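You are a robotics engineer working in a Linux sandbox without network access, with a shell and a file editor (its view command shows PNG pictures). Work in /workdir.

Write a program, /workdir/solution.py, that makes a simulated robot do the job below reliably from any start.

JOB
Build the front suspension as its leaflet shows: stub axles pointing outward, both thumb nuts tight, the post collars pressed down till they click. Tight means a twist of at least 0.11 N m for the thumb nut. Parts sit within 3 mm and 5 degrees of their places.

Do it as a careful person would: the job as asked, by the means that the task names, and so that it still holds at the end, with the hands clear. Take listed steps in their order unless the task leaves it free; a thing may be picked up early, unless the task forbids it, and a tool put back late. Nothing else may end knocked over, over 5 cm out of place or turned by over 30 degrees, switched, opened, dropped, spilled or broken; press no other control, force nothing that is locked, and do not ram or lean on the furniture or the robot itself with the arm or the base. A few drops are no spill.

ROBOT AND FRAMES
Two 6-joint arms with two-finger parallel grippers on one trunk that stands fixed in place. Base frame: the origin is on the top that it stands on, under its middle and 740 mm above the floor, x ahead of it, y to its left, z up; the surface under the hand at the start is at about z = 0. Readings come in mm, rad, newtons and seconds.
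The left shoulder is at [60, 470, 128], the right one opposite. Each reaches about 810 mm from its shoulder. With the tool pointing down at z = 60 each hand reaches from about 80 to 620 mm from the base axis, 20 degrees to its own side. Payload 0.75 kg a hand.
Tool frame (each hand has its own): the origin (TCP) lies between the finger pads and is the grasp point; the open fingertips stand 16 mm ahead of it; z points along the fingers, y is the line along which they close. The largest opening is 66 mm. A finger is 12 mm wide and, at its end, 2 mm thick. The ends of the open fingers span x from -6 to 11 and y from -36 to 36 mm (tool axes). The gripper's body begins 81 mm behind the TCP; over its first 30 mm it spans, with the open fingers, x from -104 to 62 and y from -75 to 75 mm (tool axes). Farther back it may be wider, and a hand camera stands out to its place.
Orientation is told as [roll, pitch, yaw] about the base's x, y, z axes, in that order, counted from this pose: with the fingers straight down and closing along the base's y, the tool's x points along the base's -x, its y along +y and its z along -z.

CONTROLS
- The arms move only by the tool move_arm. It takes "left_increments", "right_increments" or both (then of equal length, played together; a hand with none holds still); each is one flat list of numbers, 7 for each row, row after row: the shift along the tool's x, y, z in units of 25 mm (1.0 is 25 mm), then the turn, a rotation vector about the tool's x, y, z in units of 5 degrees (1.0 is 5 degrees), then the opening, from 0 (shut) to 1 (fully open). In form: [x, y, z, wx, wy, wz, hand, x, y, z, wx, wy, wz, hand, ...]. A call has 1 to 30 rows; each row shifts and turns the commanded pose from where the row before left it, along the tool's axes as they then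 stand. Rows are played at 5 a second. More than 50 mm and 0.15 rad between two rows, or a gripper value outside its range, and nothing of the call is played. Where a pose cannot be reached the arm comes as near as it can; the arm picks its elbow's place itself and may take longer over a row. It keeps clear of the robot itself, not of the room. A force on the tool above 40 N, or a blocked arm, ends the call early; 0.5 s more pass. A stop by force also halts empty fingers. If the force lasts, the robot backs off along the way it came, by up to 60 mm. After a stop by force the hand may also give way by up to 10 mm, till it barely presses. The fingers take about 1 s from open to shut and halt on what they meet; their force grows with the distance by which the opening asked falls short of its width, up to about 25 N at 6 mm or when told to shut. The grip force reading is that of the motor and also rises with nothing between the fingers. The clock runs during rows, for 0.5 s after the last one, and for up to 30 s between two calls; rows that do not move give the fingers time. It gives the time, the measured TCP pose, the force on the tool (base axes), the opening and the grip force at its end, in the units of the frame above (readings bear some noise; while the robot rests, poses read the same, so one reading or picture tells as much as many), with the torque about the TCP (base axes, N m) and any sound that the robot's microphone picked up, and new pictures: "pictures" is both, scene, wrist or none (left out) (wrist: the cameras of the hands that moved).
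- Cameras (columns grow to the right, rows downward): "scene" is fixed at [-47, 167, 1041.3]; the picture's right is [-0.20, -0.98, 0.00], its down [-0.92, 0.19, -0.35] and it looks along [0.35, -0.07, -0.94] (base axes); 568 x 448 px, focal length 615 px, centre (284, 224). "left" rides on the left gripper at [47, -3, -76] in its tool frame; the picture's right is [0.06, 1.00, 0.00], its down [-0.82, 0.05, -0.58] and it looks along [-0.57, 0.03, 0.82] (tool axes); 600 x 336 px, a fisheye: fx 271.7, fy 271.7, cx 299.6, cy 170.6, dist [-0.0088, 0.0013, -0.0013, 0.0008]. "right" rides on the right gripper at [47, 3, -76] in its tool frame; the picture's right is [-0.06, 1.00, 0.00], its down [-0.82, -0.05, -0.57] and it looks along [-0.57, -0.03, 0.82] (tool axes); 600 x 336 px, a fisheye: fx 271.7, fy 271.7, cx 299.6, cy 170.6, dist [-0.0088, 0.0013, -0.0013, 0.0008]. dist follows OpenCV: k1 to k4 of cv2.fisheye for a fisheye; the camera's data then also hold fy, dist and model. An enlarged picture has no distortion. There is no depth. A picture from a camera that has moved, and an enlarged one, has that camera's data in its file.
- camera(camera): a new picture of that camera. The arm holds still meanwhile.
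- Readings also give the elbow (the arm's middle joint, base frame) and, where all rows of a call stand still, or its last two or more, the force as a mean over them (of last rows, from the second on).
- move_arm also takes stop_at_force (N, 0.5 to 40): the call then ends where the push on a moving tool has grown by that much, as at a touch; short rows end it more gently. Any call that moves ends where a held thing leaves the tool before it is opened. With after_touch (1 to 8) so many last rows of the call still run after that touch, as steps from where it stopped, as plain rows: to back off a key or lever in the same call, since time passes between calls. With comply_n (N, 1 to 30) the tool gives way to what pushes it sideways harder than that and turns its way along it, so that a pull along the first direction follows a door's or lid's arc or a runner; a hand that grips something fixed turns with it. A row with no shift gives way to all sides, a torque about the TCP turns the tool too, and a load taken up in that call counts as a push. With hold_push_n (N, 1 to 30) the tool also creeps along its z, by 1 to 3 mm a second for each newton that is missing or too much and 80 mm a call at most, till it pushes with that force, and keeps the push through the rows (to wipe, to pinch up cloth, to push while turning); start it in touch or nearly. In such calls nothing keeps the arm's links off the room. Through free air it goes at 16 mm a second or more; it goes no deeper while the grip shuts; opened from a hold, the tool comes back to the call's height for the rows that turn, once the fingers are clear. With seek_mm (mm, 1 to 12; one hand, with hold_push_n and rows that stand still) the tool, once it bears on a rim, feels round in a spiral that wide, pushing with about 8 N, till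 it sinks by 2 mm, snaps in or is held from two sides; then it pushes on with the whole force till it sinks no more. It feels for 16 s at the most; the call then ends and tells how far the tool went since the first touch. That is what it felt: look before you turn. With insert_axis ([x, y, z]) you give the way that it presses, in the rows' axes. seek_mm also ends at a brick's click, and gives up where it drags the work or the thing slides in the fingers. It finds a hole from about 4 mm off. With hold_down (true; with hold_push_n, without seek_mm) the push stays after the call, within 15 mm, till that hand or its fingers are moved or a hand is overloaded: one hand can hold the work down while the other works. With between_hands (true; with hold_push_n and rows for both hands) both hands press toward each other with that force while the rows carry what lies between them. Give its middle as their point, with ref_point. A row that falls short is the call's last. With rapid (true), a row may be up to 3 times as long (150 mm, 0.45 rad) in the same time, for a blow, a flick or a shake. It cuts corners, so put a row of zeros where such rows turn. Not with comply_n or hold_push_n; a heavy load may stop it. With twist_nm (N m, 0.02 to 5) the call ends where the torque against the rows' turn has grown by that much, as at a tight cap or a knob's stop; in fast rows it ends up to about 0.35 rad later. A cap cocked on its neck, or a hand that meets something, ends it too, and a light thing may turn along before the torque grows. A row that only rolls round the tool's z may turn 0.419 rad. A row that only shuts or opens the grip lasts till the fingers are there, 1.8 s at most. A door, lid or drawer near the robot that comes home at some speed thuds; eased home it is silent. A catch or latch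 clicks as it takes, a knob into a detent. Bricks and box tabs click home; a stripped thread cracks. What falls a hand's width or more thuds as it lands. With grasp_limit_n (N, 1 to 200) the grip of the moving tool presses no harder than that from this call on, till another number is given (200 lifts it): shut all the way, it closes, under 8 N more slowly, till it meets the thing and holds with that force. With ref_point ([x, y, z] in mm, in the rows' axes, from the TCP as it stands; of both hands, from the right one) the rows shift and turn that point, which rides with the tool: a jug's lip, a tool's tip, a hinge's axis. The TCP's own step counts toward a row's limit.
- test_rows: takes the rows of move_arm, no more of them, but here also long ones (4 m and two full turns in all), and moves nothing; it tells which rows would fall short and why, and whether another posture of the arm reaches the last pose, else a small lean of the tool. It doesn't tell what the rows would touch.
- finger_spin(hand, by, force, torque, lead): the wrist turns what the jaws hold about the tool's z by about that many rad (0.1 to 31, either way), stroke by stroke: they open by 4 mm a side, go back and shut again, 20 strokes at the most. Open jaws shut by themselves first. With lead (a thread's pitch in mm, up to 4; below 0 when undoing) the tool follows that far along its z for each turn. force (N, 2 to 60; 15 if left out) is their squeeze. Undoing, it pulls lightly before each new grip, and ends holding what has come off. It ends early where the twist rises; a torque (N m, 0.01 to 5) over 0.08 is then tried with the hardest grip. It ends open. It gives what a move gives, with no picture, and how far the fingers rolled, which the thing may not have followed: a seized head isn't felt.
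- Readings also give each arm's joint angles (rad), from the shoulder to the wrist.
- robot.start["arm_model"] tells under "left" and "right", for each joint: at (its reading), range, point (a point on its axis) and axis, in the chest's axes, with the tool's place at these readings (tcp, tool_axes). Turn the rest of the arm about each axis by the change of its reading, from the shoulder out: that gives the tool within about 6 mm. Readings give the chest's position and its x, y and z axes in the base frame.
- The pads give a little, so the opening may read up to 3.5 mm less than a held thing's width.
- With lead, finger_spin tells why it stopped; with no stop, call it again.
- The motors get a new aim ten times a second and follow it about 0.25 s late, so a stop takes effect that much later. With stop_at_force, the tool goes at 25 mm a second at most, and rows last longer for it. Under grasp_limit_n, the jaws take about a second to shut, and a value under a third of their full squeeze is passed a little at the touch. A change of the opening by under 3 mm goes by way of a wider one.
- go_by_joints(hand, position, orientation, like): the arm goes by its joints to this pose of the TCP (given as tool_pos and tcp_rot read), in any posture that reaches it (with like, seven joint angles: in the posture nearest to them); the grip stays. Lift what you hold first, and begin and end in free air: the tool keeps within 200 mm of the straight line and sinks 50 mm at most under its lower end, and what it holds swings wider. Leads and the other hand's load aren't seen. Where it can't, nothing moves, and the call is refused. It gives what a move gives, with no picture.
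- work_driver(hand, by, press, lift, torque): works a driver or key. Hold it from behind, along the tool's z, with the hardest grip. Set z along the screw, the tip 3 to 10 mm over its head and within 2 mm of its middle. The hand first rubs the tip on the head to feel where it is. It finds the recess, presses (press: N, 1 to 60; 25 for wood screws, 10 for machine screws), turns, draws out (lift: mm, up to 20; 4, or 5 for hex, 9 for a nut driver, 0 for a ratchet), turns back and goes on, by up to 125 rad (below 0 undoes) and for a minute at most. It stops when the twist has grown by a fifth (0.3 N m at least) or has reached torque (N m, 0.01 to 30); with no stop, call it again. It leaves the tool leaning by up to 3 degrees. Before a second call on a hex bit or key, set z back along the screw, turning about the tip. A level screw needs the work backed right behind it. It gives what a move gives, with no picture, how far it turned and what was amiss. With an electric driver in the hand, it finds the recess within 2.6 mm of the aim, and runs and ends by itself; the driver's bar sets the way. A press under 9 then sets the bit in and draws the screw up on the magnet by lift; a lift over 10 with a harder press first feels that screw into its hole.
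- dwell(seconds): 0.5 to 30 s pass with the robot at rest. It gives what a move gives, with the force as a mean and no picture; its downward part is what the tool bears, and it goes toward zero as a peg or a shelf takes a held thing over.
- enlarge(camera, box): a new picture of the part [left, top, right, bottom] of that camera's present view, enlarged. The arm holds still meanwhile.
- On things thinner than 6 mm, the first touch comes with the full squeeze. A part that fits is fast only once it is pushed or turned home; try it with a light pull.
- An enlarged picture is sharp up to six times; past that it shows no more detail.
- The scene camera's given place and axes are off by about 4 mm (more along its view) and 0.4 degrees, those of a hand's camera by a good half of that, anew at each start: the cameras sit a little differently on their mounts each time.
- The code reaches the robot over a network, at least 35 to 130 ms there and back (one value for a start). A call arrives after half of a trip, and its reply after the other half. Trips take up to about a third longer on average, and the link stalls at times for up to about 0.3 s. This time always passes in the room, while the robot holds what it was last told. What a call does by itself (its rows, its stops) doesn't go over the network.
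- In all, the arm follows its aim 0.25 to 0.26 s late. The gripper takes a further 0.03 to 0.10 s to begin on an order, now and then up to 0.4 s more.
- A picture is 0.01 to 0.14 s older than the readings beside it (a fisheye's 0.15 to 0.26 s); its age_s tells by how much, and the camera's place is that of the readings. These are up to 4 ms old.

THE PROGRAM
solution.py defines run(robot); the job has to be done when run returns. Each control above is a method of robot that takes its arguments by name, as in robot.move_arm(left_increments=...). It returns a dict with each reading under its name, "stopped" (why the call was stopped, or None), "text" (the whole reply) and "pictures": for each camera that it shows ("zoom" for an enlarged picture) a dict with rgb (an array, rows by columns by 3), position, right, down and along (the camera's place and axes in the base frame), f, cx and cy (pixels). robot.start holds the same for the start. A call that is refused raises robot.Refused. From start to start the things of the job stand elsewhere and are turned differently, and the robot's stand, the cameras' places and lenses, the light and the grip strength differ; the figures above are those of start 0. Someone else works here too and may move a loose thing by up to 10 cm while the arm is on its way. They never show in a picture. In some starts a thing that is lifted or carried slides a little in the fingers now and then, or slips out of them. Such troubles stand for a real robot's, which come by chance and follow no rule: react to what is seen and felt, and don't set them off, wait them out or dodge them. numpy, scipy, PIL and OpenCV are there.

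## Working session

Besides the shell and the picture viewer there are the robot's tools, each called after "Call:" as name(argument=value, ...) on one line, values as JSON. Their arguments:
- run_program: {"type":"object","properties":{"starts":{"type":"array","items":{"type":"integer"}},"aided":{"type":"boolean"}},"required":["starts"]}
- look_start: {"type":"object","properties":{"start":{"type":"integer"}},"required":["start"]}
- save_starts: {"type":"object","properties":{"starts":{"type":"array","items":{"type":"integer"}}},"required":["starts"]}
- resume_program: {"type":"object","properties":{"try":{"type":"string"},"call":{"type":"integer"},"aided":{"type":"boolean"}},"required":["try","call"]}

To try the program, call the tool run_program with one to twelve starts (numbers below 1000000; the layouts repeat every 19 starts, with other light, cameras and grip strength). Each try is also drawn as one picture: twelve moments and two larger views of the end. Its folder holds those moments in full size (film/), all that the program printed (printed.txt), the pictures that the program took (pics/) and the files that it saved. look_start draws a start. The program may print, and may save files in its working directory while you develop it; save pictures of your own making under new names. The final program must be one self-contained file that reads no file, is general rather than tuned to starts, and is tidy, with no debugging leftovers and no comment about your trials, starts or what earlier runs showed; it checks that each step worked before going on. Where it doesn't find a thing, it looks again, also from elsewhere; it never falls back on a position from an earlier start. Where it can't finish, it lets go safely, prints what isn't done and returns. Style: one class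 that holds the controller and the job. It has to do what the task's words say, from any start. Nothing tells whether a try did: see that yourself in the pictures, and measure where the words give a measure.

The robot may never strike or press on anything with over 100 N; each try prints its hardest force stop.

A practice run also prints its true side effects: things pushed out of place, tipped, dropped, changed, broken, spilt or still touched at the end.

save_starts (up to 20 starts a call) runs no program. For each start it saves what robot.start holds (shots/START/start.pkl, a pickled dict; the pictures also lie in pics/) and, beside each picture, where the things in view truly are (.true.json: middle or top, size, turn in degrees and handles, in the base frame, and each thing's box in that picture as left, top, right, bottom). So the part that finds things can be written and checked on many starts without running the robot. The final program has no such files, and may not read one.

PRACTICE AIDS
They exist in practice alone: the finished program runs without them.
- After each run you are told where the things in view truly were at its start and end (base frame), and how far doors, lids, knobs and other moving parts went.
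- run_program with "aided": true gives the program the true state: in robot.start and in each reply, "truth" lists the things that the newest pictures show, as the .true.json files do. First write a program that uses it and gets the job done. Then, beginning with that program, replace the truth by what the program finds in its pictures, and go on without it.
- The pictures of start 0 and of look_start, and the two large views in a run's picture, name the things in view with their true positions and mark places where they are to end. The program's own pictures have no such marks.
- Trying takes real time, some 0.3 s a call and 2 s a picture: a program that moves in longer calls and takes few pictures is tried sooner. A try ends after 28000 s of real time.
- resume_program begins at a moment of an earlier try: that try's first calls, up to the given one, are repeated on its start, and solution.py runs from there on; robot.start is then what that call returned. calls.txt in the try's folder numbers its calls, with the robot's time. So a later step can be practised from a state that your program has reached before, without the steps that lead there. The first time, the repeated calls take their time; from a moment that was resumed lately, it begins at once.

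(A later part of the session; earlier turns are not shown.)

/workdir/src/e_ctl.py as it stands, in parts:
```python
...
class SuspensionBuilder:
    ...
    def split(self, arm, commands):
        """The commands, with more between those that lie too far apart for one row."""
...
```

Call:
run_program(starts=[119,120,121,122,123,124,125,126,127,128,129,130])

```text
start 119: the program ran to its end; ended at 1748 s after 1014 calls; force stops 0; side effects: none; picture: runs/035_start119/film.png
truly, at the start (base frame, mm): riser block middle [373.0, 160.0, 4.0], turned 20.0 degrees; lower wishbone middle [169.0, 284.0, 23.0], turned -168.0 degrees; left steering block middle [107.0, 128.0, 9.0], turned 49.0 degrees; kingpin spring middle [389.0, -68.0, 6.0], turned 109.0 degrees; upper wishbone middle [354.0, 262.0, 4.0], turned 58.0 degrees; riser block middle [211.0, -251.0, 4.0], turned 171.0 degrees; lower wishbone middle [264.0, 109.0, 23.0], turned -139.0 degrees; right steering block middle [335.0, -175.0, 9.0], turned -171.0 degrees; kingpin spring middle [175.0, 148.0, 6.0], turned 177.0 degrees; upper wishbone middle [327.0, -272.0, 4.0], turned -59.0 degrees; cross brace middle [457.0, -231.0, 4.0], turned 170.0 degrees; foam bumper middle [316.0, 392.0, 11.0], turned -161.0 degrees; bumper plate middle [462.0, -334.0, 4.0], turned -149.0 degrees; thumb nut middle [61.0, 68.0, 6.0], turned -23.0 degrees; post collar middle [177.0, -76.0, 5.0], turned -58.0 degrees; thumb nut middle [233.0, -131.0, 6.0], turned -178.0 degrees
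truly, at the end (base frame, mm): riser block middle [317.0, 34.0, 27.0], turned 90.0 degrees; lower wishbone middle [317.0, -43.0, 53.0], turned -90.0 degrees; left steering block middle [330.0, 100.0, 47.0], turned -91.0 degrees; kingpin spring middle [317.0, -72.0, 59.0], turned 81.0 degrees; upper wishbone middle [317.0, 63.0, 70.0], turned 90.0 degrees; riser block middle [317.0, -14.0, 27.0], turned 90.0 degrees; lower wishbone middle [317.0, 63.0, 53.0], turned 90.0 degrees; right steering block middle [329.0, -81.0, 47.0], turned -92.0 degrees; kingpin spring middle [318.0, 91.0, 59.0], turned 52.0 degrees; upper wishbone middle [317.0, -42.0, 70.0], turned -90.0 degrees; cross brace middle [333.0, 10.0, 78.0], turned -90.0 degrees; foam bumper middle [252.0, 10.0, 34.0], turned -90.0 degrees; bumper plate middle [255.0, 10.0, 49.0], turned -90.0 degrees; thumb nut middle [333.0, -14.0, 87.0], turned 90.0 degrees; post collar middle [255.0, -20.0, 58.0], turned -147.0 degrees; thumb nut middle [333.0, 34.0, 87.0], turned -165.0 degrees
The front suspension is built.

start 120: the program ran to its end; ended at 1794 s after 1043 calls; force stops 0; side effects: none; picture: runs/035_start120/film.png
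truly, at the start (base frame, mm): riser block middle [263.0, -8.0, 4.0], turned -23.0 degrees; lower wishbone middle [380.0, 169.0, 23.0], turned 118.0 degrees; left steering block middle [273.0, 381.0, 9.0], turned -45.0 degrees; kingpin spring middle [160.0, 206.0, 6.0], turned -21.0 degrees; upper wishbone middle [263.0, 208.0, 4.0], turned 108.0 degrees; riser block middle [443.0, -50.0, 4.0], turned -129.0 degrees; lower wishbone middle [62.0, -111.0, 23.0], turned -133.0 degrees; right steering block middle [325.0, 84.0, 9.0], turned -52.0 degrees; kingpin spring middle [455.0, 0.0, 6.0], turned -17.0 degrees; upper wishbone middle [320.0, -302.0, 4.0], turned -83.0 degrees; cross brace middle [164.0, -174.0, 4.0], turned 171.0 degrees; foam bumper middle [457.0, 281.0, 11.0], turned -17.0 degrees; bumper plate middle [368.0, -135.0, 4.0], turned 168.0 degrees; thumb nut middle [152.0, 58.0, 6.0], turned 94.0 degrees; post collar middle [194.0, 87.0, 5.0], turned -62.0 degrees; thumb nut middle [338.0, -196.0, 6.0], turned 164.0 degrees
truly, at the end (base frame, mm): riser block middle [367.0, 34.0, 27.0], turned 90.0 degrees; lower wishbone middle [367.0, 63.0, 53.0], turned 90.0 degrees; left steering block middle [379.0, 100.0, 47.0], turned -89.0 degrees; kingpin spring middle [368.0, -72.0, 59.0], turned 30.0 degrees; upper wishbone middle [367.0, 63.0, 70.0], turned 90.0 degrees; riser block middle [367.0, -14.0, 27.0], turned 90.0 degrees; lower wishbone middle [367.0, -43.0, 53.0], turned -90.0 degrees; right steering block middle [379.0, -80.0, 47.0], turned -90.0 degrees; kingpin spring middle [367.0, 92.0, 59.0], turned -94.0 degrees; upper wishbone middle [367.0, -42.0, 70.0], turned -90.0 degrees; cross brace middle [383.0, 10.0, 78.0], turned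 -90.0 degrees; foam bumper middle [302.0, 10.0, 34.0], turned -90.0 degrees; bumper plate middle [305.0, 10.0, 49.0], turned -90.0 degrees; thumb nut middle [383.0, 34.0, 87.0], turned 52.0 degrees; post collar middle [305.0, -20.0, 58.0], turned -150.0 degrees; thumb nut middle [383.0, -14.0, 87.0], turned 157.0 degrees
The front suspension is built.

start 121: the program ran to its end; ended at 1786 s after 1045 calls; force stops 0; side effects: none; picture: runs/035_start121/film.png
truly, at the start (base frame, mm): riser block middle [269.0, 125.0, 4.0], turned 120.0 degrees; lower wishbone middle [455.0, -40.0, 23.0], turned -99.0 degrees; left steering block middle [386.0, -70.0, 9.0], turned -114.0 degrees; kingpin spring middle [307.0, 303.0, 6.0], turned -159.0 degrees; upper wishbone middle [314.0, 204.0, 4.0], turned 122.0 degrees; riser block middle [165.0, -27.0, 4.0], turned -48.0 degrees; lower wishbone middle [171.0, -168.0, 23.0], turned 160.0 degrees; right steering block middle [326.0, -135.0, 9.0], turned -89.0 degrees; kingpin spring middle [300.0, -85.0, 6.0], turned 12.0 degrees; upper wishbone middle [347.0, -244.0, 4.0], turned -89.0 degrees; cross brace middle [441.0, -184.0, 4.0], turned -158.0 degrees; foam bumper middle [418.0, 379.0, 11.0], turned -150.0 degrees; bumper plate middle [394.0, 130.0, 4.0], turned -3.0 degrees; thumb nut middle [203.0, 217.0, 6.0], turned -65.0 degrees; post collar middle [220.0, 90.0, 5.0], turned 143.0 degrees; thumb nut middle [235.0, -100.0, 6.0], turned -89.0 degrees
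truly, at the end (base frame, mm): riser block middle [367.0, 34.0, 27.0], turned 90.0 degrees; lower wishbone middle [367.0, 63.0, 53.0], turned 90.0 degrees; left steering block middle [379.0, 100.0, 47.0], turned -90.0 degrees; kingpin spring middle [366.0, -72.0, 59.0], turned 146.0 degrees; upper wishbone middle [367.0, 63.0, 70.0], turned 90.0 degrees; riser block middle [367.0, -14.0, 27.0], turned -90.0 degrees; lower wishbone middle [367.0, -43.0, 53.0], turned -90.0 degrees; right steering block middle [378.0, -81.0, 47.0], turned -92.0 degrees; kingpin spring middle [367.0, 92.0, 59.0], turned -57.0 degrees; upper wishbone middle [367.0, -43.0, 70.0], turned -90.0 degrees; cross brace middle [383.0, 10.0, 78.0], turned 90.0 degrees; foam bumper middle [302.0, 10.0, 34.0], turned -90.0 degrees; bumper plate middle [305.0, 10.0, 49.0], turned -90.0 degrees; thumb nut middle [383.0, -14.0, 87.0], turned -166.0 degrees; post collar middle [305.0, -20.0, 58.0], turned 58.0 degrees; thumb nut middle [383.0, 34.0, 87.0], turned -28.0 degrees
The front suspension is built.

start 122: the program ran to its end; ended at 1911 s after 1111 calls; force stops 0; side effects: none; picture: runs/035_start122/film.png
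truly, at the start (base frame, mm): riser block middle [234.0, 173.0, 4.0], turned 5.0 degrees; lower wishbone middle [-29.0, 125.0, 23.0], turned -174.0 degrees; left steering block middle [291.0, 119.0, 9.0], turned -26.0 degrees; upper wishbone middle [209.0, 279.0, 4.0], turned 70.0 degrees; riser block middle [17.0, -240.0, 4.0], turned -171.0 degrees; lower wishbone middle [147.0, -310.0, 23.0], turned -123.0 degrees; right steering block middle [183.0, -190.0, 9.0], turned -175.0 degrees; upper wishbone middle [324.0, -184.0, 4.0], turned -100.0 degrees; cross brace middle [257.0, -88.0, 4.0], turned -171.0 degrees; foam bumper middle [327.0, 386.0, 11.0], turned -79.0 degrees; bumper plate middle [452.0, -248.0, 4.0], turned -14.0 degrees; thumb nut middle [64.0, 65.0, 6.0], turned -2.0 degrees; post collar middle [179.0, 104.0, 5.0], turned -120.0 degrees; thumb nut middle [245.0, -276.0, 6.0], turned 156.0 degrees; post collar middle [103.0, -57.0, 5.0], turned -113.0 degrees; drive axle leaflet middle [488.0, -620.0, 133.0], turned -90.0 degrees
truly, at the end (base frame, mm): riser block middle [267.0, 34.0, 27.0], turned 90.0 degrees; lower wishbone middle [267.0, 63.0, 53.0], turned 90.0 degrees; left steering block middle [279.0, 100.0, 47.0], turned -90.0 degrees; kingpin spring middle [267.0, 91.0, 59.0], turned 105.0 degrees; upper wishbone middle [267.0, -43.0, 70.0], turned -90.0 degrees; riser block middle [267.0, -14.0, 27.0], turned -90.0 degrees; lower wishbone middle [267.0, -43.0, 53.0], turned -90.0 degrees; right steering block middle [279.0, -80.0, 47.0], turned -90.0 degrees; kingpin spring middle [267.0, -72.0, 59.0], turned -128.0 degrees; upper wishbone middle [267.0, 63.0, 70.0], turned 90.0 degrees; cross brace middle [283.0, 10.0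, 78.0], turned -90.0 degrees; foam bumper middle [202.0, 10.0, 34.0], turned -90.0 degrees; bumper plate middle [205.0, 10.0, 49.0], turned 90.0 degrees; thumb nut middle [283.0, 34.0, 87.0], turned -149.0 degrees; post collar middle [205.0, 40.0, 58.0], turned 127.0 degrees; thumb nut middle [283.0, -14.0, 87.0], turned 109.0 degrees
The front suspension is built.

start 123: the program ran to its end; ended at 1917 s after 1061 calls; force stops 0; side effects: none; picture: runs/035_start123/film.png
truly, at the start (base frame, mm): riser block middle [315.0, 142.0, 4.0], turned -100.0 degrees; lower wishbone middle [218.0, 169.0, 23.0], turned 180.0 degrees; left steering block middle [119.0, 176.0, 9.0], turned -98.0 degrees; kingpin spring middle [238.0, -72.0, 6.0], turned 32.0 degrees; upper wishbone middle [398.0, 217.0, 4.0], turned 90.0 degrees; riser block middle [386.0, -129.0, 4.0], turned -14.0 degrees; lower wishbone middle [136.0, -242.0, 23.0], turned -42.0 degrees; right steering block middle [397.0, 91.0, 9.0], turned -67.0 degrees; kingpin spring middle [189.0, -159.0, 6.0], turned 101.0 degrees; upper wishbone middle [254.0, -261.0, 4.0], turned -107.0 degrees; cross brace middle [241.0, -365.0, 4.0], turned -12.0 degrees; foam bumper middle [510.0, 341.0, 11.0], turned -100.0 degrees; bumper plate middle [385.0, -220.0, 4.0], turned -146.0 degrees; thumb nut middle [103.0, -26.0, 6.0], turned -150.0 degrees; post collar middle [182.0, 10.0, 5.0], turned 162.0 degrees; thumb nut middle [149.0, -159.0, 6.0], turned 68.0 degrees
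truly, at the end (base frame, mm): riser block middle [317.0, 34.0, 27.0], turned -90.0 degrees; lower wishbone middle [317.0, 63.0, 53.0], turned 90.0 degrees; left steering block middle [329.0, 100.0, 47.0], turned -90.0 degrees; kingpin spring middle [317.0, 92.0, 59.0], turned 52.0 degrees; upper wishbone middle [317.0, 63.0, 70.0], turned 90.0 degrees; riser block middle [317.0, -14.0, 27.0], turned -90.0 degrees; lower wishbone middle [317.0, -43.0, 53.0], turned -90.0 degrees; right steering block middle [329.0, -80.0, 47.0], turned -90.0 degrees; kingpin spring middle [317.0, -72.0, 59.0], turned 157.0 degrees; upper wishbone middle [317.0, -43.0, 70.0], turned -90.0 degrees; cross brace middle [333.0, 10.0, 78.0], turned 90.0 degrees; foam bumper middle [252.0, 10.0, 34.0], turned -90.0 degrees; bumper plate middle [255.0, 10.0, 49.0], turned 90.0 degrees; thumb nut middle [333.0, 34.0, 87.0], turned -146.0 degrees; post collar middle [255.0, 40.0, 58.0], turned 70.0 degrees; thumb nut middle [333.0, -14.0, 87.0], turned 30.0 degrees
The front suspension is built.

start 124: the program ran to its end; ended at 1535 s after 900 calls; force stops 0; side effects: none; picture: runs/035_start124/film.png
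truly, at the start (base frame, mm): riser block middle [401.0, 275.0, 4.0], turned -95.0 degrees; lower wishbone middle [208.0, 337.0, 23.0], turned 118.0 degrees; left steering block middle [239.0, 91.0, 9.0], turned 26.0 degrees; kingpin spring middle [170.0, 246.0, 6.0], turned -69.0 degrees; upper wishbone middle [275.0, 224.0, 4.0], turned 82.0 degrees; riser block middle [442.0, 110.0, 4.0], turned 94.0 degrees; lower wishbone middle [386.0, -121.0, 23.0], turned -38.0 degrees; right steering block middle [522.0, -309.0, 9.0], turned 140.0 degrees; kingpin spring middle [272.0, 157.0, 6.0], turned -18.0 degrees; upper wishbone middle [360.0, -300.0, 4.0], turned -98.0 degrees; cross brace middle [396.0, -210.0, 4.0], turned -68.0 degrees; foam bumper middle [429.0, 383.0, 11.0], turned -117.0 degrees; bumper plate middle [244.0, -255.0, 4.0], turned 177.0 degrees; thumb nut middle [331.0, 178.0, 6.0], turned 119.0 degrees; post collar middle [253.0, -14.0, 5.0], turned -90.0 degrees; thumb nut middle [238.0, -108.0, 6.0], turned -148.0 degrees
truly, at the end (base frame, mm): riser block middle [367.0, -14.0, 27.0], turned -90.0 degrees; lower wishbone middle [367.0, -43.0, 53.0], turned -90.0 degrees; left steering block middle [378.0, 100.0, 47.0], turned -90.0 degrees; kingpin spring middle [367.0, -72.0, 59.0], turned -99.0 degrees; upper wishbone middle [366.0, 63.0, 70.0], turned 90.0 degrees; riser block middle [367.0, 34.0, 27.0], turned -90.0 degrees; lower wishbone middle [367.0, 63.0, 53.0], turned 90.0 degrees; right steering block middle [379.0, -80.0, 47.0], turned -91.0 degrees; kingpin spring middle [366.0, 92.0, 59.0], turned -146.0 degrees; upper wishbone middle [367.0, -42.0, 70.0], turned -90.0 degrees; cross brace middle [383.0, 10.0, 78.0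], turned -90.0 degrees; foam bumper middle [302.0, 10.0, 34.0], turned -90.0 degrees; bumper plate middle [305.0, 10.0, 49.0], turned -90.0 degrees; thumb nut middle [383.0, 34.0, 87.0], turned 92.0 degrees; post collar middle [305.0, 40.0, 58.0], turned -177.0 degrees; thumb nut middle [383.0, -14.0, 87.0], turned -114.0 degrees
The front suspension is built.

start 125: the program ran to its end; ended at 1573 s after 907 calls; force stops 0; side effects: none; picture: runs/035_start125/film.png
truly, at the start (base frame, mm): riser block middle [208.0, 87.0, 4.0], turned 154.0 degrees; lower wishbone middle [378.0, 284.0, 23.0], turned -131.0 degrees; left steering block middle [220.0, 385.0, 9.0], turned 85.0 degrees; kingpin spring middle [414.0, 155.0, 6.0], turned -27.0 degrees; upper wishbone middle [288.0, 363.0, 4.0], turned 90.0 degrees; riser block middle [285.0, 28.0, 4.0], turned 121.0 degrees; lower wishbone middle [195.0, -202.0, 23.0], turned 6.0 degrees; right steering block middle [194.0, -117.0, 9.0], turned -132.0 degrees; kingpin spring middle [391.0, -146.0, 6.0], turned 56.0 degrees; upper wishbone middle [321.0, -105.0, 4.0], turned -75.0 degrees; cross brace middle [108.0, 27.0, 4.0], turned -152.0 degrees; foam bumper middle [447.0, 422.0, 11.0], turned 12.0 degrees; bumper plate middle [380.0, 84.0, 4.0], turned 93.0 degrees; thumb nut middle [75.0, 172.0, 6.0], turned -160.0 degrees; post collar middle [240.0, 274.0, 5.0], turned 175.0 degrees; thumb nut middle [156.0, 86.0, 6.0], turned 149.0 degrees
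truly, at the end (base frame, mm): riser block middle [316.0, 184.0, 27.0], turned -90.0 degrees; lower wishbone middle [316.0, 213.0, 53.0], turned 90.0 degrees; left steering block middle [328.0, 251.0, 47.0], turned -90.0 degrees; kingpin spring middle [316.0, 243.0, 59.0], turned -38.0 degrees; upper wishbone middle [316.0, 213.0, 70.0], turned 90.0 degrees; riser block middle [317.0, 136.0, 27.0], turned -90.0 degrees; lower wishbone middle [317.0, 107.0, 53.0], turned -90.0 degrees; right steering block middle [328.0, 70.0, 47.0], turned -90.0 degrees; kingpin spring middle [316.0, 78.0, 59.0], turned 127.0 degrees; upper wishbone middle [317.0, 108.0, 70.0], turned -90.0 degrees; cross brace middle [333.0, 160.0, 78.0], turned 90.0 degrees; foam bumper middle [252.0, 160.0, 34.0], turned -90.0 degrees; bumper plate middle [254.0, 160.0, 49.0], turned 90.0 degrees; thumb nut middle [333.0, 136.0, 87.0], turned -180.0 degrees; post collar middle [255.0, 190.0, 58.0], turned 88.0 degrees; thumb nut middle [333.0, 184.0, 87.0], turned 119.0 degrees
The front suspension is built.

start 126: the program ran to its end; ended at 1584 s after 877 calls; force stops 0; side effects: none; picture: runs/035_start126/film.png
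truly, at the start (base frame, mm): riser block middle [189.0, 200.0, 4.0], turned 78.0 degrees; lower wishbone middle [162.0, 340.0, 23.0], turned 136.0 degrees; left steering block middle [262.0, -137.0, 9.0], turned -90.0 degrees; kingpin spring middle [79.0, 53.0, 6.0], turned 128.0 degrees; upper wishbone middle [329.0, 237.0, 4.0], turned 110.0 degrees; riser block middle [409.0, -201.0, 4.0], turned -30.0 degrees; lower wishbone middle [62.0, -160.0, 23.0], turned -88.0 degrees; right steering block middle [204.0, -216.0, 9.0], turned 76.0 degrees; kingpin spring middle [208.0, -4.0, 6.0], turned -140.0 degrees; upper wishbone middle [280.0, -236.0, 4.0], turned -119.0 degrees; cross brace middle [535.0, -204.0, 4.0], turned -178.0 degrees; foam bumper middle [312.0, 365.0, 11.0], turned -67.0 degrees; bumper plate middle [369.0, -125.0, 4.0], turned 155.0 degrees; thumb nut middle [135.0, 45.0, 6.0], turned 78.0 degrees; post collar middle [166.0, 80.0, 5.0], turned -66.0 degrees; thumb nut middle [98.0, -85.0, 6.0], turned -63.0 degrees
truly, at the end (base frame, mm): riser block middle [317.0, 84.0, 27.0], turned 90.0 degrees; lower wishbone middle [317.0, 113.0, 53.0], turned 90.0 degrees; left steering block middle [329.0, 150.0, 47.0], turned -89.0 degrees; kingpin spring middle [317.0, -22.0, 59.0], turned 151.0 degrees; upper wishbone middle [317.0, 113.0, 70.0], turned 90.0 degrees; riser block middle [317.0, 36.0, 27.0], turned -90.0 degrees; lower wishbone middle [317.0, 7.0, 53.0], turned -90.0 degrees; right steering block middle [319.0, -36.0, 47.0], turned -139.0 degrees; kingpin spring middle [318.0, 142.0, 59.0], turned 91.0 degrees; upper wishbone middle [317.0, 8.0, 70.0], turned -90.0 degrees; cross brace middle [333.0, 60.0, 78.0], turned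 -90.0 degrees; foam bumper middle [252.0, 60.0, 34.0], turned -90.0 degrees; bumper plate middle [255.0, 60.0, 49.0], turned 90.0 degrees; thumb nut middle [333.0, 84.0, 87.0], turned 43.0 degrees; post collar middle [255.0, 30.0, 58.0], turned -153.0 degrees; thumb nut middle [333.0, 36.0, 87.0], turned -89.0 degrees
The front suspension is built.

start 127: the program ran to its end; ended at 1718 s after 1050 calls; force stops 0; side effects: none; picture: runs/035_start127/film.png
truly, at the start (base frame, mm): riser block middle [273.0, 318.0, 4.0], turned 12.0 degrees; lower wishbone middle [326.0, -152.0, 23.0], turned -18.0 degrees; left steering block middle [429.0, 349.0, 9.0], turned -105.0 degrees; kingpin spring middle [519.0, 239.0, 6.0], turned -179.0 degrees; upper wishbone middle [390.0, 206.0, 4.0], turned 73.0 degrees; riser block middle [446.0, -73.0, 4.0], turned 177.0 degrees; lower wishbone middle [233.0, -228.0, 23.0], turned -89.0 degrees; right steering block middle [415.0, -168.0, 9.0], turned -166.0 degrees; kingpin spring middle [371.0, -89.0, 6.0], turned 20.0 degrees; upper wishbone middle [298.0, -260.0, 4.0], turned -93.0 degrees; cross brace middle [222.0, -350.0, 4.0], turned 93.0 degrees; foam bumper middle [87.0, 274.0, 11.0], turned 74.0 degrees; bumper plate middle [412.0, -302.0, 4.0], turned -148.0 degrees; thumb nut middle [291.0, 258.0, 6.0], turned 22.0 degrees; post collar middle [216.0, 96.0, 5.0], turned 29.0 degrees; thumb nut middle [175.0, -20.0, 6.0], turned 95.0 degrees
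truly, at the end (base frame, mm): riser block middle [367.0, -14.0, 27.0], turned 90.0 degrees; lower wishbone middle [367.0, 63.0, 53.0], turned 90.0 degrees; left steering block middle [379.0, 100.0, 47.0], turned -90.0 degrees; kingpin spring middle [367.0, 92.0, 59.0], turned -49.0 degrees; upper wishbone middle [367.0, 63.0, 70.0], turned 90.0 degrees; riser block middle [367.0, 34.0, 27.0], turned 90.0 degrees; lower wishbone middle [367.0, -43.0, 53.0], turned -90.0 degrees; right steering block middle [379.0, -80.0, 47.0], turned -90.0 degrees; kingpin spring middle [367.0, -72.0, 59.0], turned -8.0 degrees; upper wishbone middle [367.0, -43.0, 70.0], turned -90.0 degrees; cross brace middle [383.0, 10.0, 78.0], turned -90.0 degrees; foam bumper middle [302.0, 10.0, 34.0], turned -90.0 degrees; bumper plate middle [305.0, 10.0, 49.0], turned -90.0 degrees; thumb nut middle [383.0, -14.0, 87.0], turned -67.0 degrees; post collar middle [305.0, -20.0, 58.0], turned -61.0 degrees; thumb nut middle [383.0, 34.0, 87.0], turned 54.0 degrees
The front suspension is built.

start 128: the program ran to its end; ended at 1988 s after 1198 calls; force stops 0; side effects: none; picture: runs/035_start128/film.png
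truly, at the start (base frame, mm): riser block middle [309.0, 135.0, 4.0], turned -15.0 degrees; lower wishbone middle [275.0, 348.0, 23.0], turned 47.0 degrees; left steering block middle [463.0, 186.0, 9.0], turned 27.0 degrees; kingpin spring middle [477.0, -17.0, 6.0], turned -178.0 degrees; upper wishbone middle [377.0, 346.0, 4.0], turned 108.0 degrees; riser block middle [285.0, 252.0, 4.0], turned 112.0 degrees; lower wishbone middle [165.0, -204.0, 23.0], turned 124.0 degrees; right steering block middle [391.0, -262.0, 9.0], turned 121.0 degrees; kingpin spring middle [298.0, 45.0, 6.0], turned 166.0 degrees; upper wishbone middle [463.0, -117.0, 4.0], turned -94.0 degrees; cross brace middle [114.0, 3.0, 4.0], turned -2.0 degrees; foam bumper middle [581.0, 368.0, 11.0], turned -21.0 degrees; bumper plate middle [352.0, -78.0, 4.0], turned 166.0 degrees; thumb nut middle [336.0, 239.0, 6.0], turned -64.0 degrees; post collar middle [275.0, -3.0, 5.0], turned -80.0 degrees; thumb nut middle [262.0, -78.0, 6.0], turned -62.0 degrees
truly, at the end (base frame, mm): riser block middle [417.0, 84.0, 27.0], turned 90.0 degrees; lower wishbone middle [417.0, 113.0, 53.0], turned 90.0 degrees; left steering block middle [429.0, 150.0, 47.0], turned -90.0 degrees; kingpin spring middle [417.0, -22.0, 59.0], turned -158.0 degrees; upper wishbone middle [417.0, 8.0, 70.0], turned -90.0 degrees; riser block middle [417.0, 36.0, 27.0], turned 90.0 degrees; lower wishbone middle [417.0, 7.0, 53.0], turned -90.0 degrees; right steering block middle [429.0, -30.0, 47.0], turned -90.0 degrees; kingpin spring middle [416.0, 142.0, 59.0], turned -145.0 degrees; upper wishbone middle [417.0, 113.0, 70.0], turned 90.0 degrees; cross brace middle [433.0, 60.0, 78.0], turned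 -90.0 degrees; foam bumper middle [352.0, 60.0, 34.0], turned -90.0 degrees; bumper plate middle [355.0, 61.0, 49.0], turned -90.0 degrees; thumb nut middle [433.0, 84.0, 87.0], turned -90.0 degrees; post collar middle [355.0, 30.0, 58.0], turned -172.0 degrees; thumb nut middle [433.0, 36.0, 87.0], turned -47.0 degrees
The front suspension is built.

start 129: the program ran to its end; ended at 1786 s after 1007 calls; force stops 0; side effects: none; picture: runs/035_start129/film.png
truly, at the start (base frame, mm): riser block middle [341.0, 380.0, 4.0], turned 157.0 degrees; lower wishbone middle [132.0, 115.0, 23.0], turned 82.0 degrees; left steering block middle [349.0, 164.0, 9.0], turned -59.0 degrees; kingpin spring middle [465.0, 95.0, 6.0], turned 78.0 degrees; upper wishbone middle [228.0, 170.0, 4.0], turned 116.0 degrees; riser block middle [260.0, 0.0, 4.0], turned -10.0 degrees; lower wishbone middle [467.0, -262.0, 23.0], turned -35.0 degrees; right steering block middle [436.0, -91.0, 9.0], turned -58.0 degrees; kingpin spring middle [283.0, 96.0, 6.0], turned -22.0 degrees; upper wishbone middle [252.0, -288.0, 4.0], turned -114.0 degrees; cross brace middle [246.0, -178.0, 4.0], turned -54.0 degrees; foam bumper middle [493.0, 319.0, 11.0], turned 135.0 degrees; bumper plate middle [102.0, -88.0, 4.0], turned -50.0 degrees; thumb nut middle [211.0, 103.0, 6.0], turned -95.0 degrees; post collar middle [246.0, -54.0, 5.0], turned -96.0 degrees; thumb nut middle [194.0, -99.0, 6.0], turned -116.0 degrees
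truly, at the end (base frame, mm): riser block middle [367.0, -14.0, 27.0], turned 90.0 degrees; lower wishbone middle [367.0, 63.0, 53.0], turned 90.0 degrees; left steering block middle [379.0, 101.0, 47.0], turned -90.0 degrees; kingpin spring middle [366.0, -71.0, 59.0], turned -99.0 degrees; upper wishbone middle [367.0, 63.0, 70.0], turned 90.0 degrees; riser block middle [367.0, 34.0, 27.0], turned 90.0 degrees; lower wishbone middle [367.0, -43.0, 53.0], turned -90.0 degrees; right steering block middle [378.0, -80.0, 47.0], turned -91.0 degrees; kingpin spring middle [367.0, 92.0, 59.0], turned -150.0 degrees; upper wishbone middle [367.0, -43.0, 70.0], turned -90.0 degrees; cross brace middle [383.0, 10.0, 78.0], turned -90.0 degrees; foam bumper middle [302.0, 10.0, 34.0], turned -90.0 degrees; bumper plate middle [305.0, 10.0, 49.0], turned -90.0 degrees; thumb nut middle [383.0, 34.0, 87.0], turned 94.0 degrees; post collar middle [305.0, 40.0, 58.0], turned 174.0 degrees; thumb nut middle [383.0, -14.0, 87.0], turned -153.0 degrees
The front suspension is built.

start 130: the program ran to its end; ended at 1625 s after 947 calls; force stops 0; side effects: none; picture: runs/035_start130/film.png
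truly, at the start (base frame, mm): riser block middle [206.0, 287.0, 4.0], turned -76.0 degrees; lower wishbone middle [1.0, 191.0, 23.0], turned -138.0 degrees; left steering block middle [230.0, 382.0, 9.0], turned -46.0 degrees; kingpin spring middle [357.0, 27.0, 6.0], turned 178.0 degrees; upper wishbone middle [118.0, 224.0, 4.0], turned 56.0 degrees; riser block middle [197.0, -184.0, 4.0], turned 3.0 degrees; lower wishbone middle [111.0, -167.0, 23.0], turned 139.0 degrees; right steering block middle [422.0, -262.0, 9.0], turned 113.0 degrees; kingpin spring middle [301.0, -81.0, 6.0], turned -81.0 degrees; upper wishbone middle [257.0, -282.0, 4.0], turned -80.0 degrees; cross brace middle [299.0, -157.0, 4.0], turned 109.0 degrees; foam bumper middle [256.0, 193.0, 11.0], turned -95.0 degrees; bumper plate middle [362.0, -135.0, 4.0], turned 104.0 degrees; thumb nut middle [67.0, 31.0, 6.0], turned -64.0 degrees; post collar middle [165.0, 95.0, 5.0], turned -70.0 degrees; thumb nut middle [99.0, -76.0, 6.0], turned -41.0 degrees
truly, at the end (base frame, mm): riser block middle [267.0, -14.0, 27.0], turned -90.0 degrees; lower wishbone middle [267.0, -43.0, 53.0], turned -90.0 degrees; left steering block middle [279.0, 100.0, 47.0], turned -89.0 degrees; kingpin spring middle [266.0, 92.0, 59.0], turned 170.0 degrees; upper wishbone middle [267.0, 63.0, 70.0], turned 90.0 degrees; riser block middle [267.0, 34.0, 27.0], turned -90.0 degrees; lower wishbone middle [267.0, 63.0, 53.0], turned 90.0 degrees; right steering block middle [279.0, -80.0, 47.0], turned -90.0 degrees; kingpin spring middle [267.0, -71.0, 59.0], turned -67.0 degrees; upper wishbone middle [267.0, -43.0, 70.0], turned -90.0 degrees; cross brace middle [283.0, 10.0, 78.0], turned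 90.0 degrees; foam bumper middle [202.0, 10.0, 34.0], turned -90.0 degrees; bumper plate middle [205.0, 10.0, 49.0], turned 90.0 degrees; thumb nut middle [283.0, -14.0, 87.0], turned 76.0 degrees; post collar middle [205.0, 40.0, 58.0], turned -156.0 degrees; thumb nut middle [283.0, 34.0, 87.0], turned -53.0 degrees
The front suspension is built.
```

View /workdir/runs/035_start126/film.png

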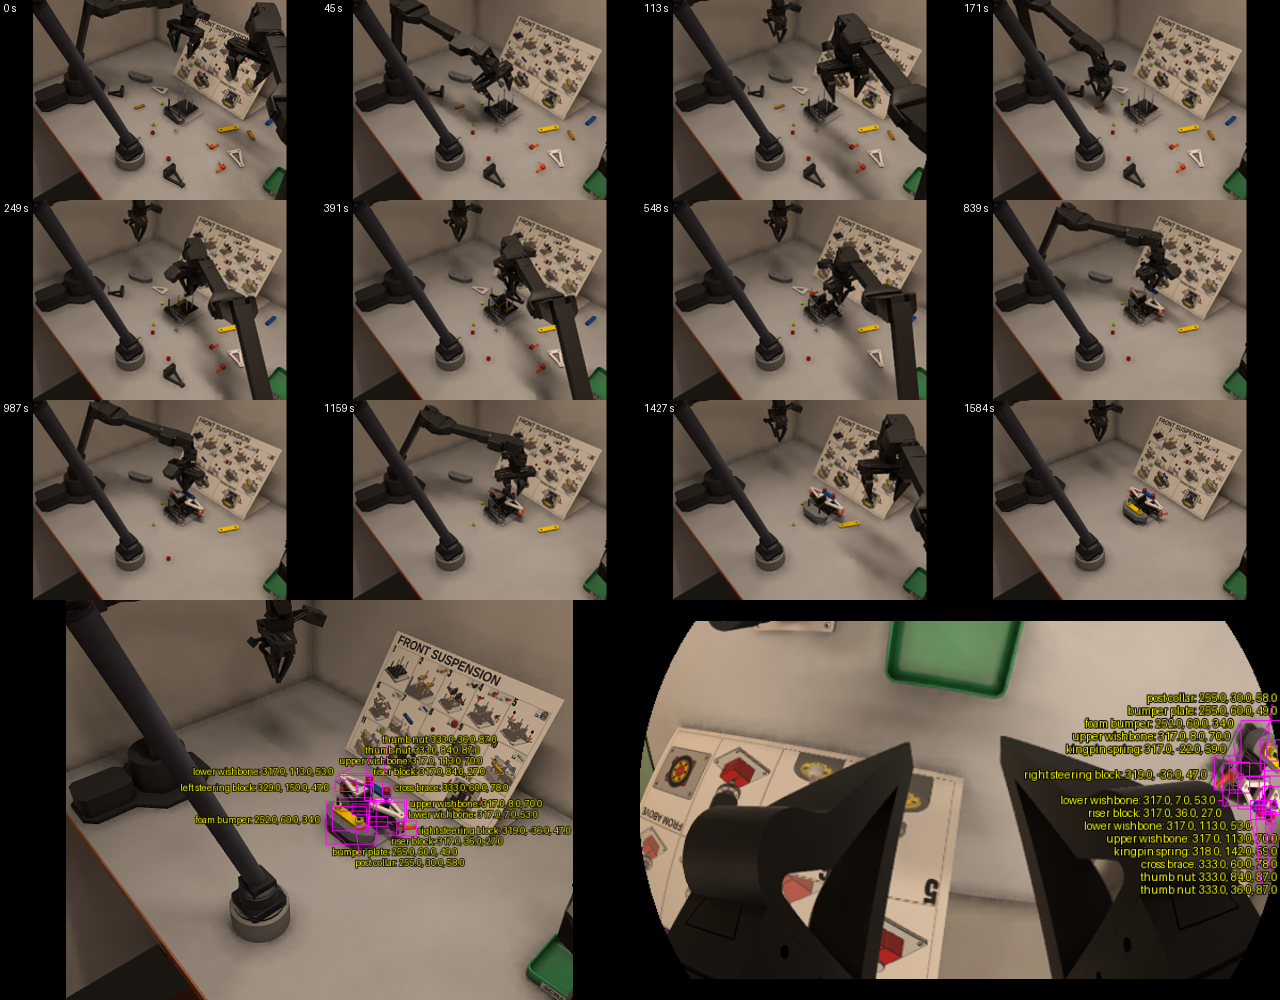

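```bash
cd /workdir/runs/035_start126 && ls | head -20 && ls pics | head -8 && ls pics/*.png | wc -l && cat pics/$(ls pics | grep json | sed -n 20p) | head -c 900; echo; grep -n enlarge calls.txt | awk '{printf "%s:%s ", NR, $1} END{print ""}' | sed 's/:[0-9]*:/:/g' | head -c 2500
```

```text
calls.txt
film
film.png
pics
printed.txt
solution.py
000_left.json
000_left.png
000_right.json
000_right.png
000_scene.json
000_scene.png
007_zoom.json
007_zoom.png
129
{"position": [302.5, -230.8, 359.5], "right": [-0.6131, 0.7884, -0.05], "down": [0.7034, 0.5736, 0.4197], "along": [0.3596, 0.2222, -0.9062], "f": 536.1, "cx": 298.7, "cy": 437.9, "age_s": 0.208}
1:6 2:9 3:12 4:15 5:18 6:21 7:24 8:27 9:31 10:34 11:38 12:41 13:44 14:47 15:51 16:54 17:57 18:61 19:64 20:67 21:70 22:73 23:80 24:83 25:86 26:99 27:103 28:112 29:116 30:119 31:132 32:136 33:145 34:148 35:155 36:162 37:165 38:168 39:181 40:185 41:194 42:197 43:200 44:212 45:215 46:224 47:227 48:235 49:245 50:248 51:251 52:259 53:271 54:275 55:281 56:285 57:288 58:300 59:304 60:310 61:313 62:316 63:324 64:327 65:329 66:333 67:345 68:348 69:351 70:362 71:365 72:367 73:371 74:378 75:381 76:384 77:393 78:397 79:405 80:408 81:411 82:424 83:427 84:437 85:440 86:448 87:455 88:458 89:461 90:472 91:475 92:483 93:486 94:489 95:501 96:504 97:609 98:612 99:621 100:624 101:627 102:636 103:639 104:744 105:747 106:758 107:761 108:764 109:773 110:777 111:783 112:786 113:793 114:796 115:799 116:815 117:819 118:828 119:831 120:834 121:844 122:847 123:854 124:857 125:860 126:873 
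```

```bash
cd /workdir && cat > sheet.py <<'EOF'
import sys, glob, cv2, numpy as np, os
run, lo, hi, out = sys.argv[1], int(sys.argv[2]), int(sys.argv[3]), sys.argv[4]
S = int(sys.argv[5]) if len(sys.argv) > 5 else 220
fs = [f for f in sorted(glob.glob(run + '/pics/*_zoom.png'), key=lambda f: int(os.path.basename(f).split('_')[0])) if lo <= int(os.path.basename(f).split('_')[0]) <= hi]
n = 1540 // S; tiles = []
for f in fs:
    t = cv2.resize(cv2.imread(f), (S, S), interpolation=cv2.INTER_AREA)
    cv2.putText(t, os.path.basename(f).split('_')[0], (3, 16), 0, 0.55, (0, 255, 255), 2); tiles.append(t)
while len(tiles) % n: tiles.append(np.zeros((S, S, 3), np.uint8))
cv2.imwrite(out, np.vstack([np.hstack(tiles[i:i + n]) for i in range(0, len(tiles), n)]))
EOF
python sheet.py runs/035_start126 280 510 /tmp/s1.png
```

```text
(no output)
```

View /tmp/s1.png

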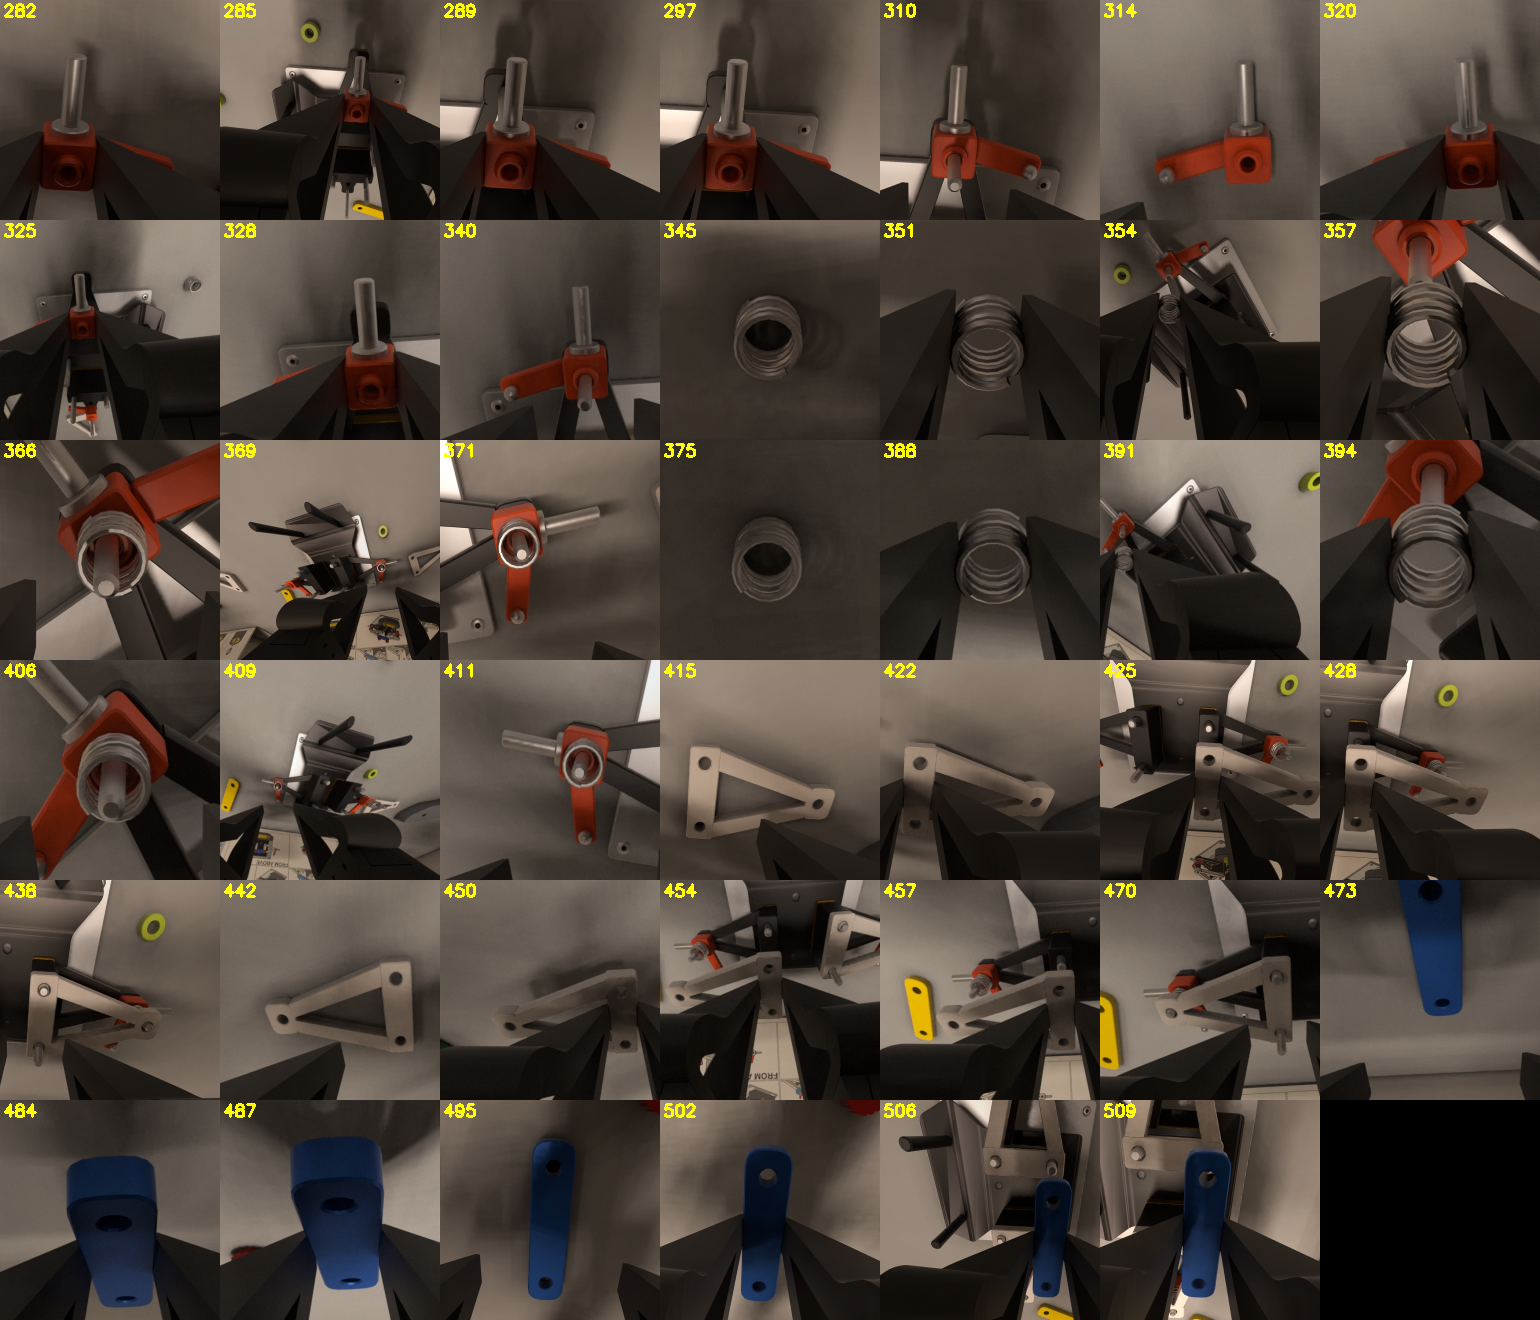

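```bash
cd /workdir && python sheet.py runs/035_start126 510 2000 /tmp/s1.png 256
```

```text
(no output)
```

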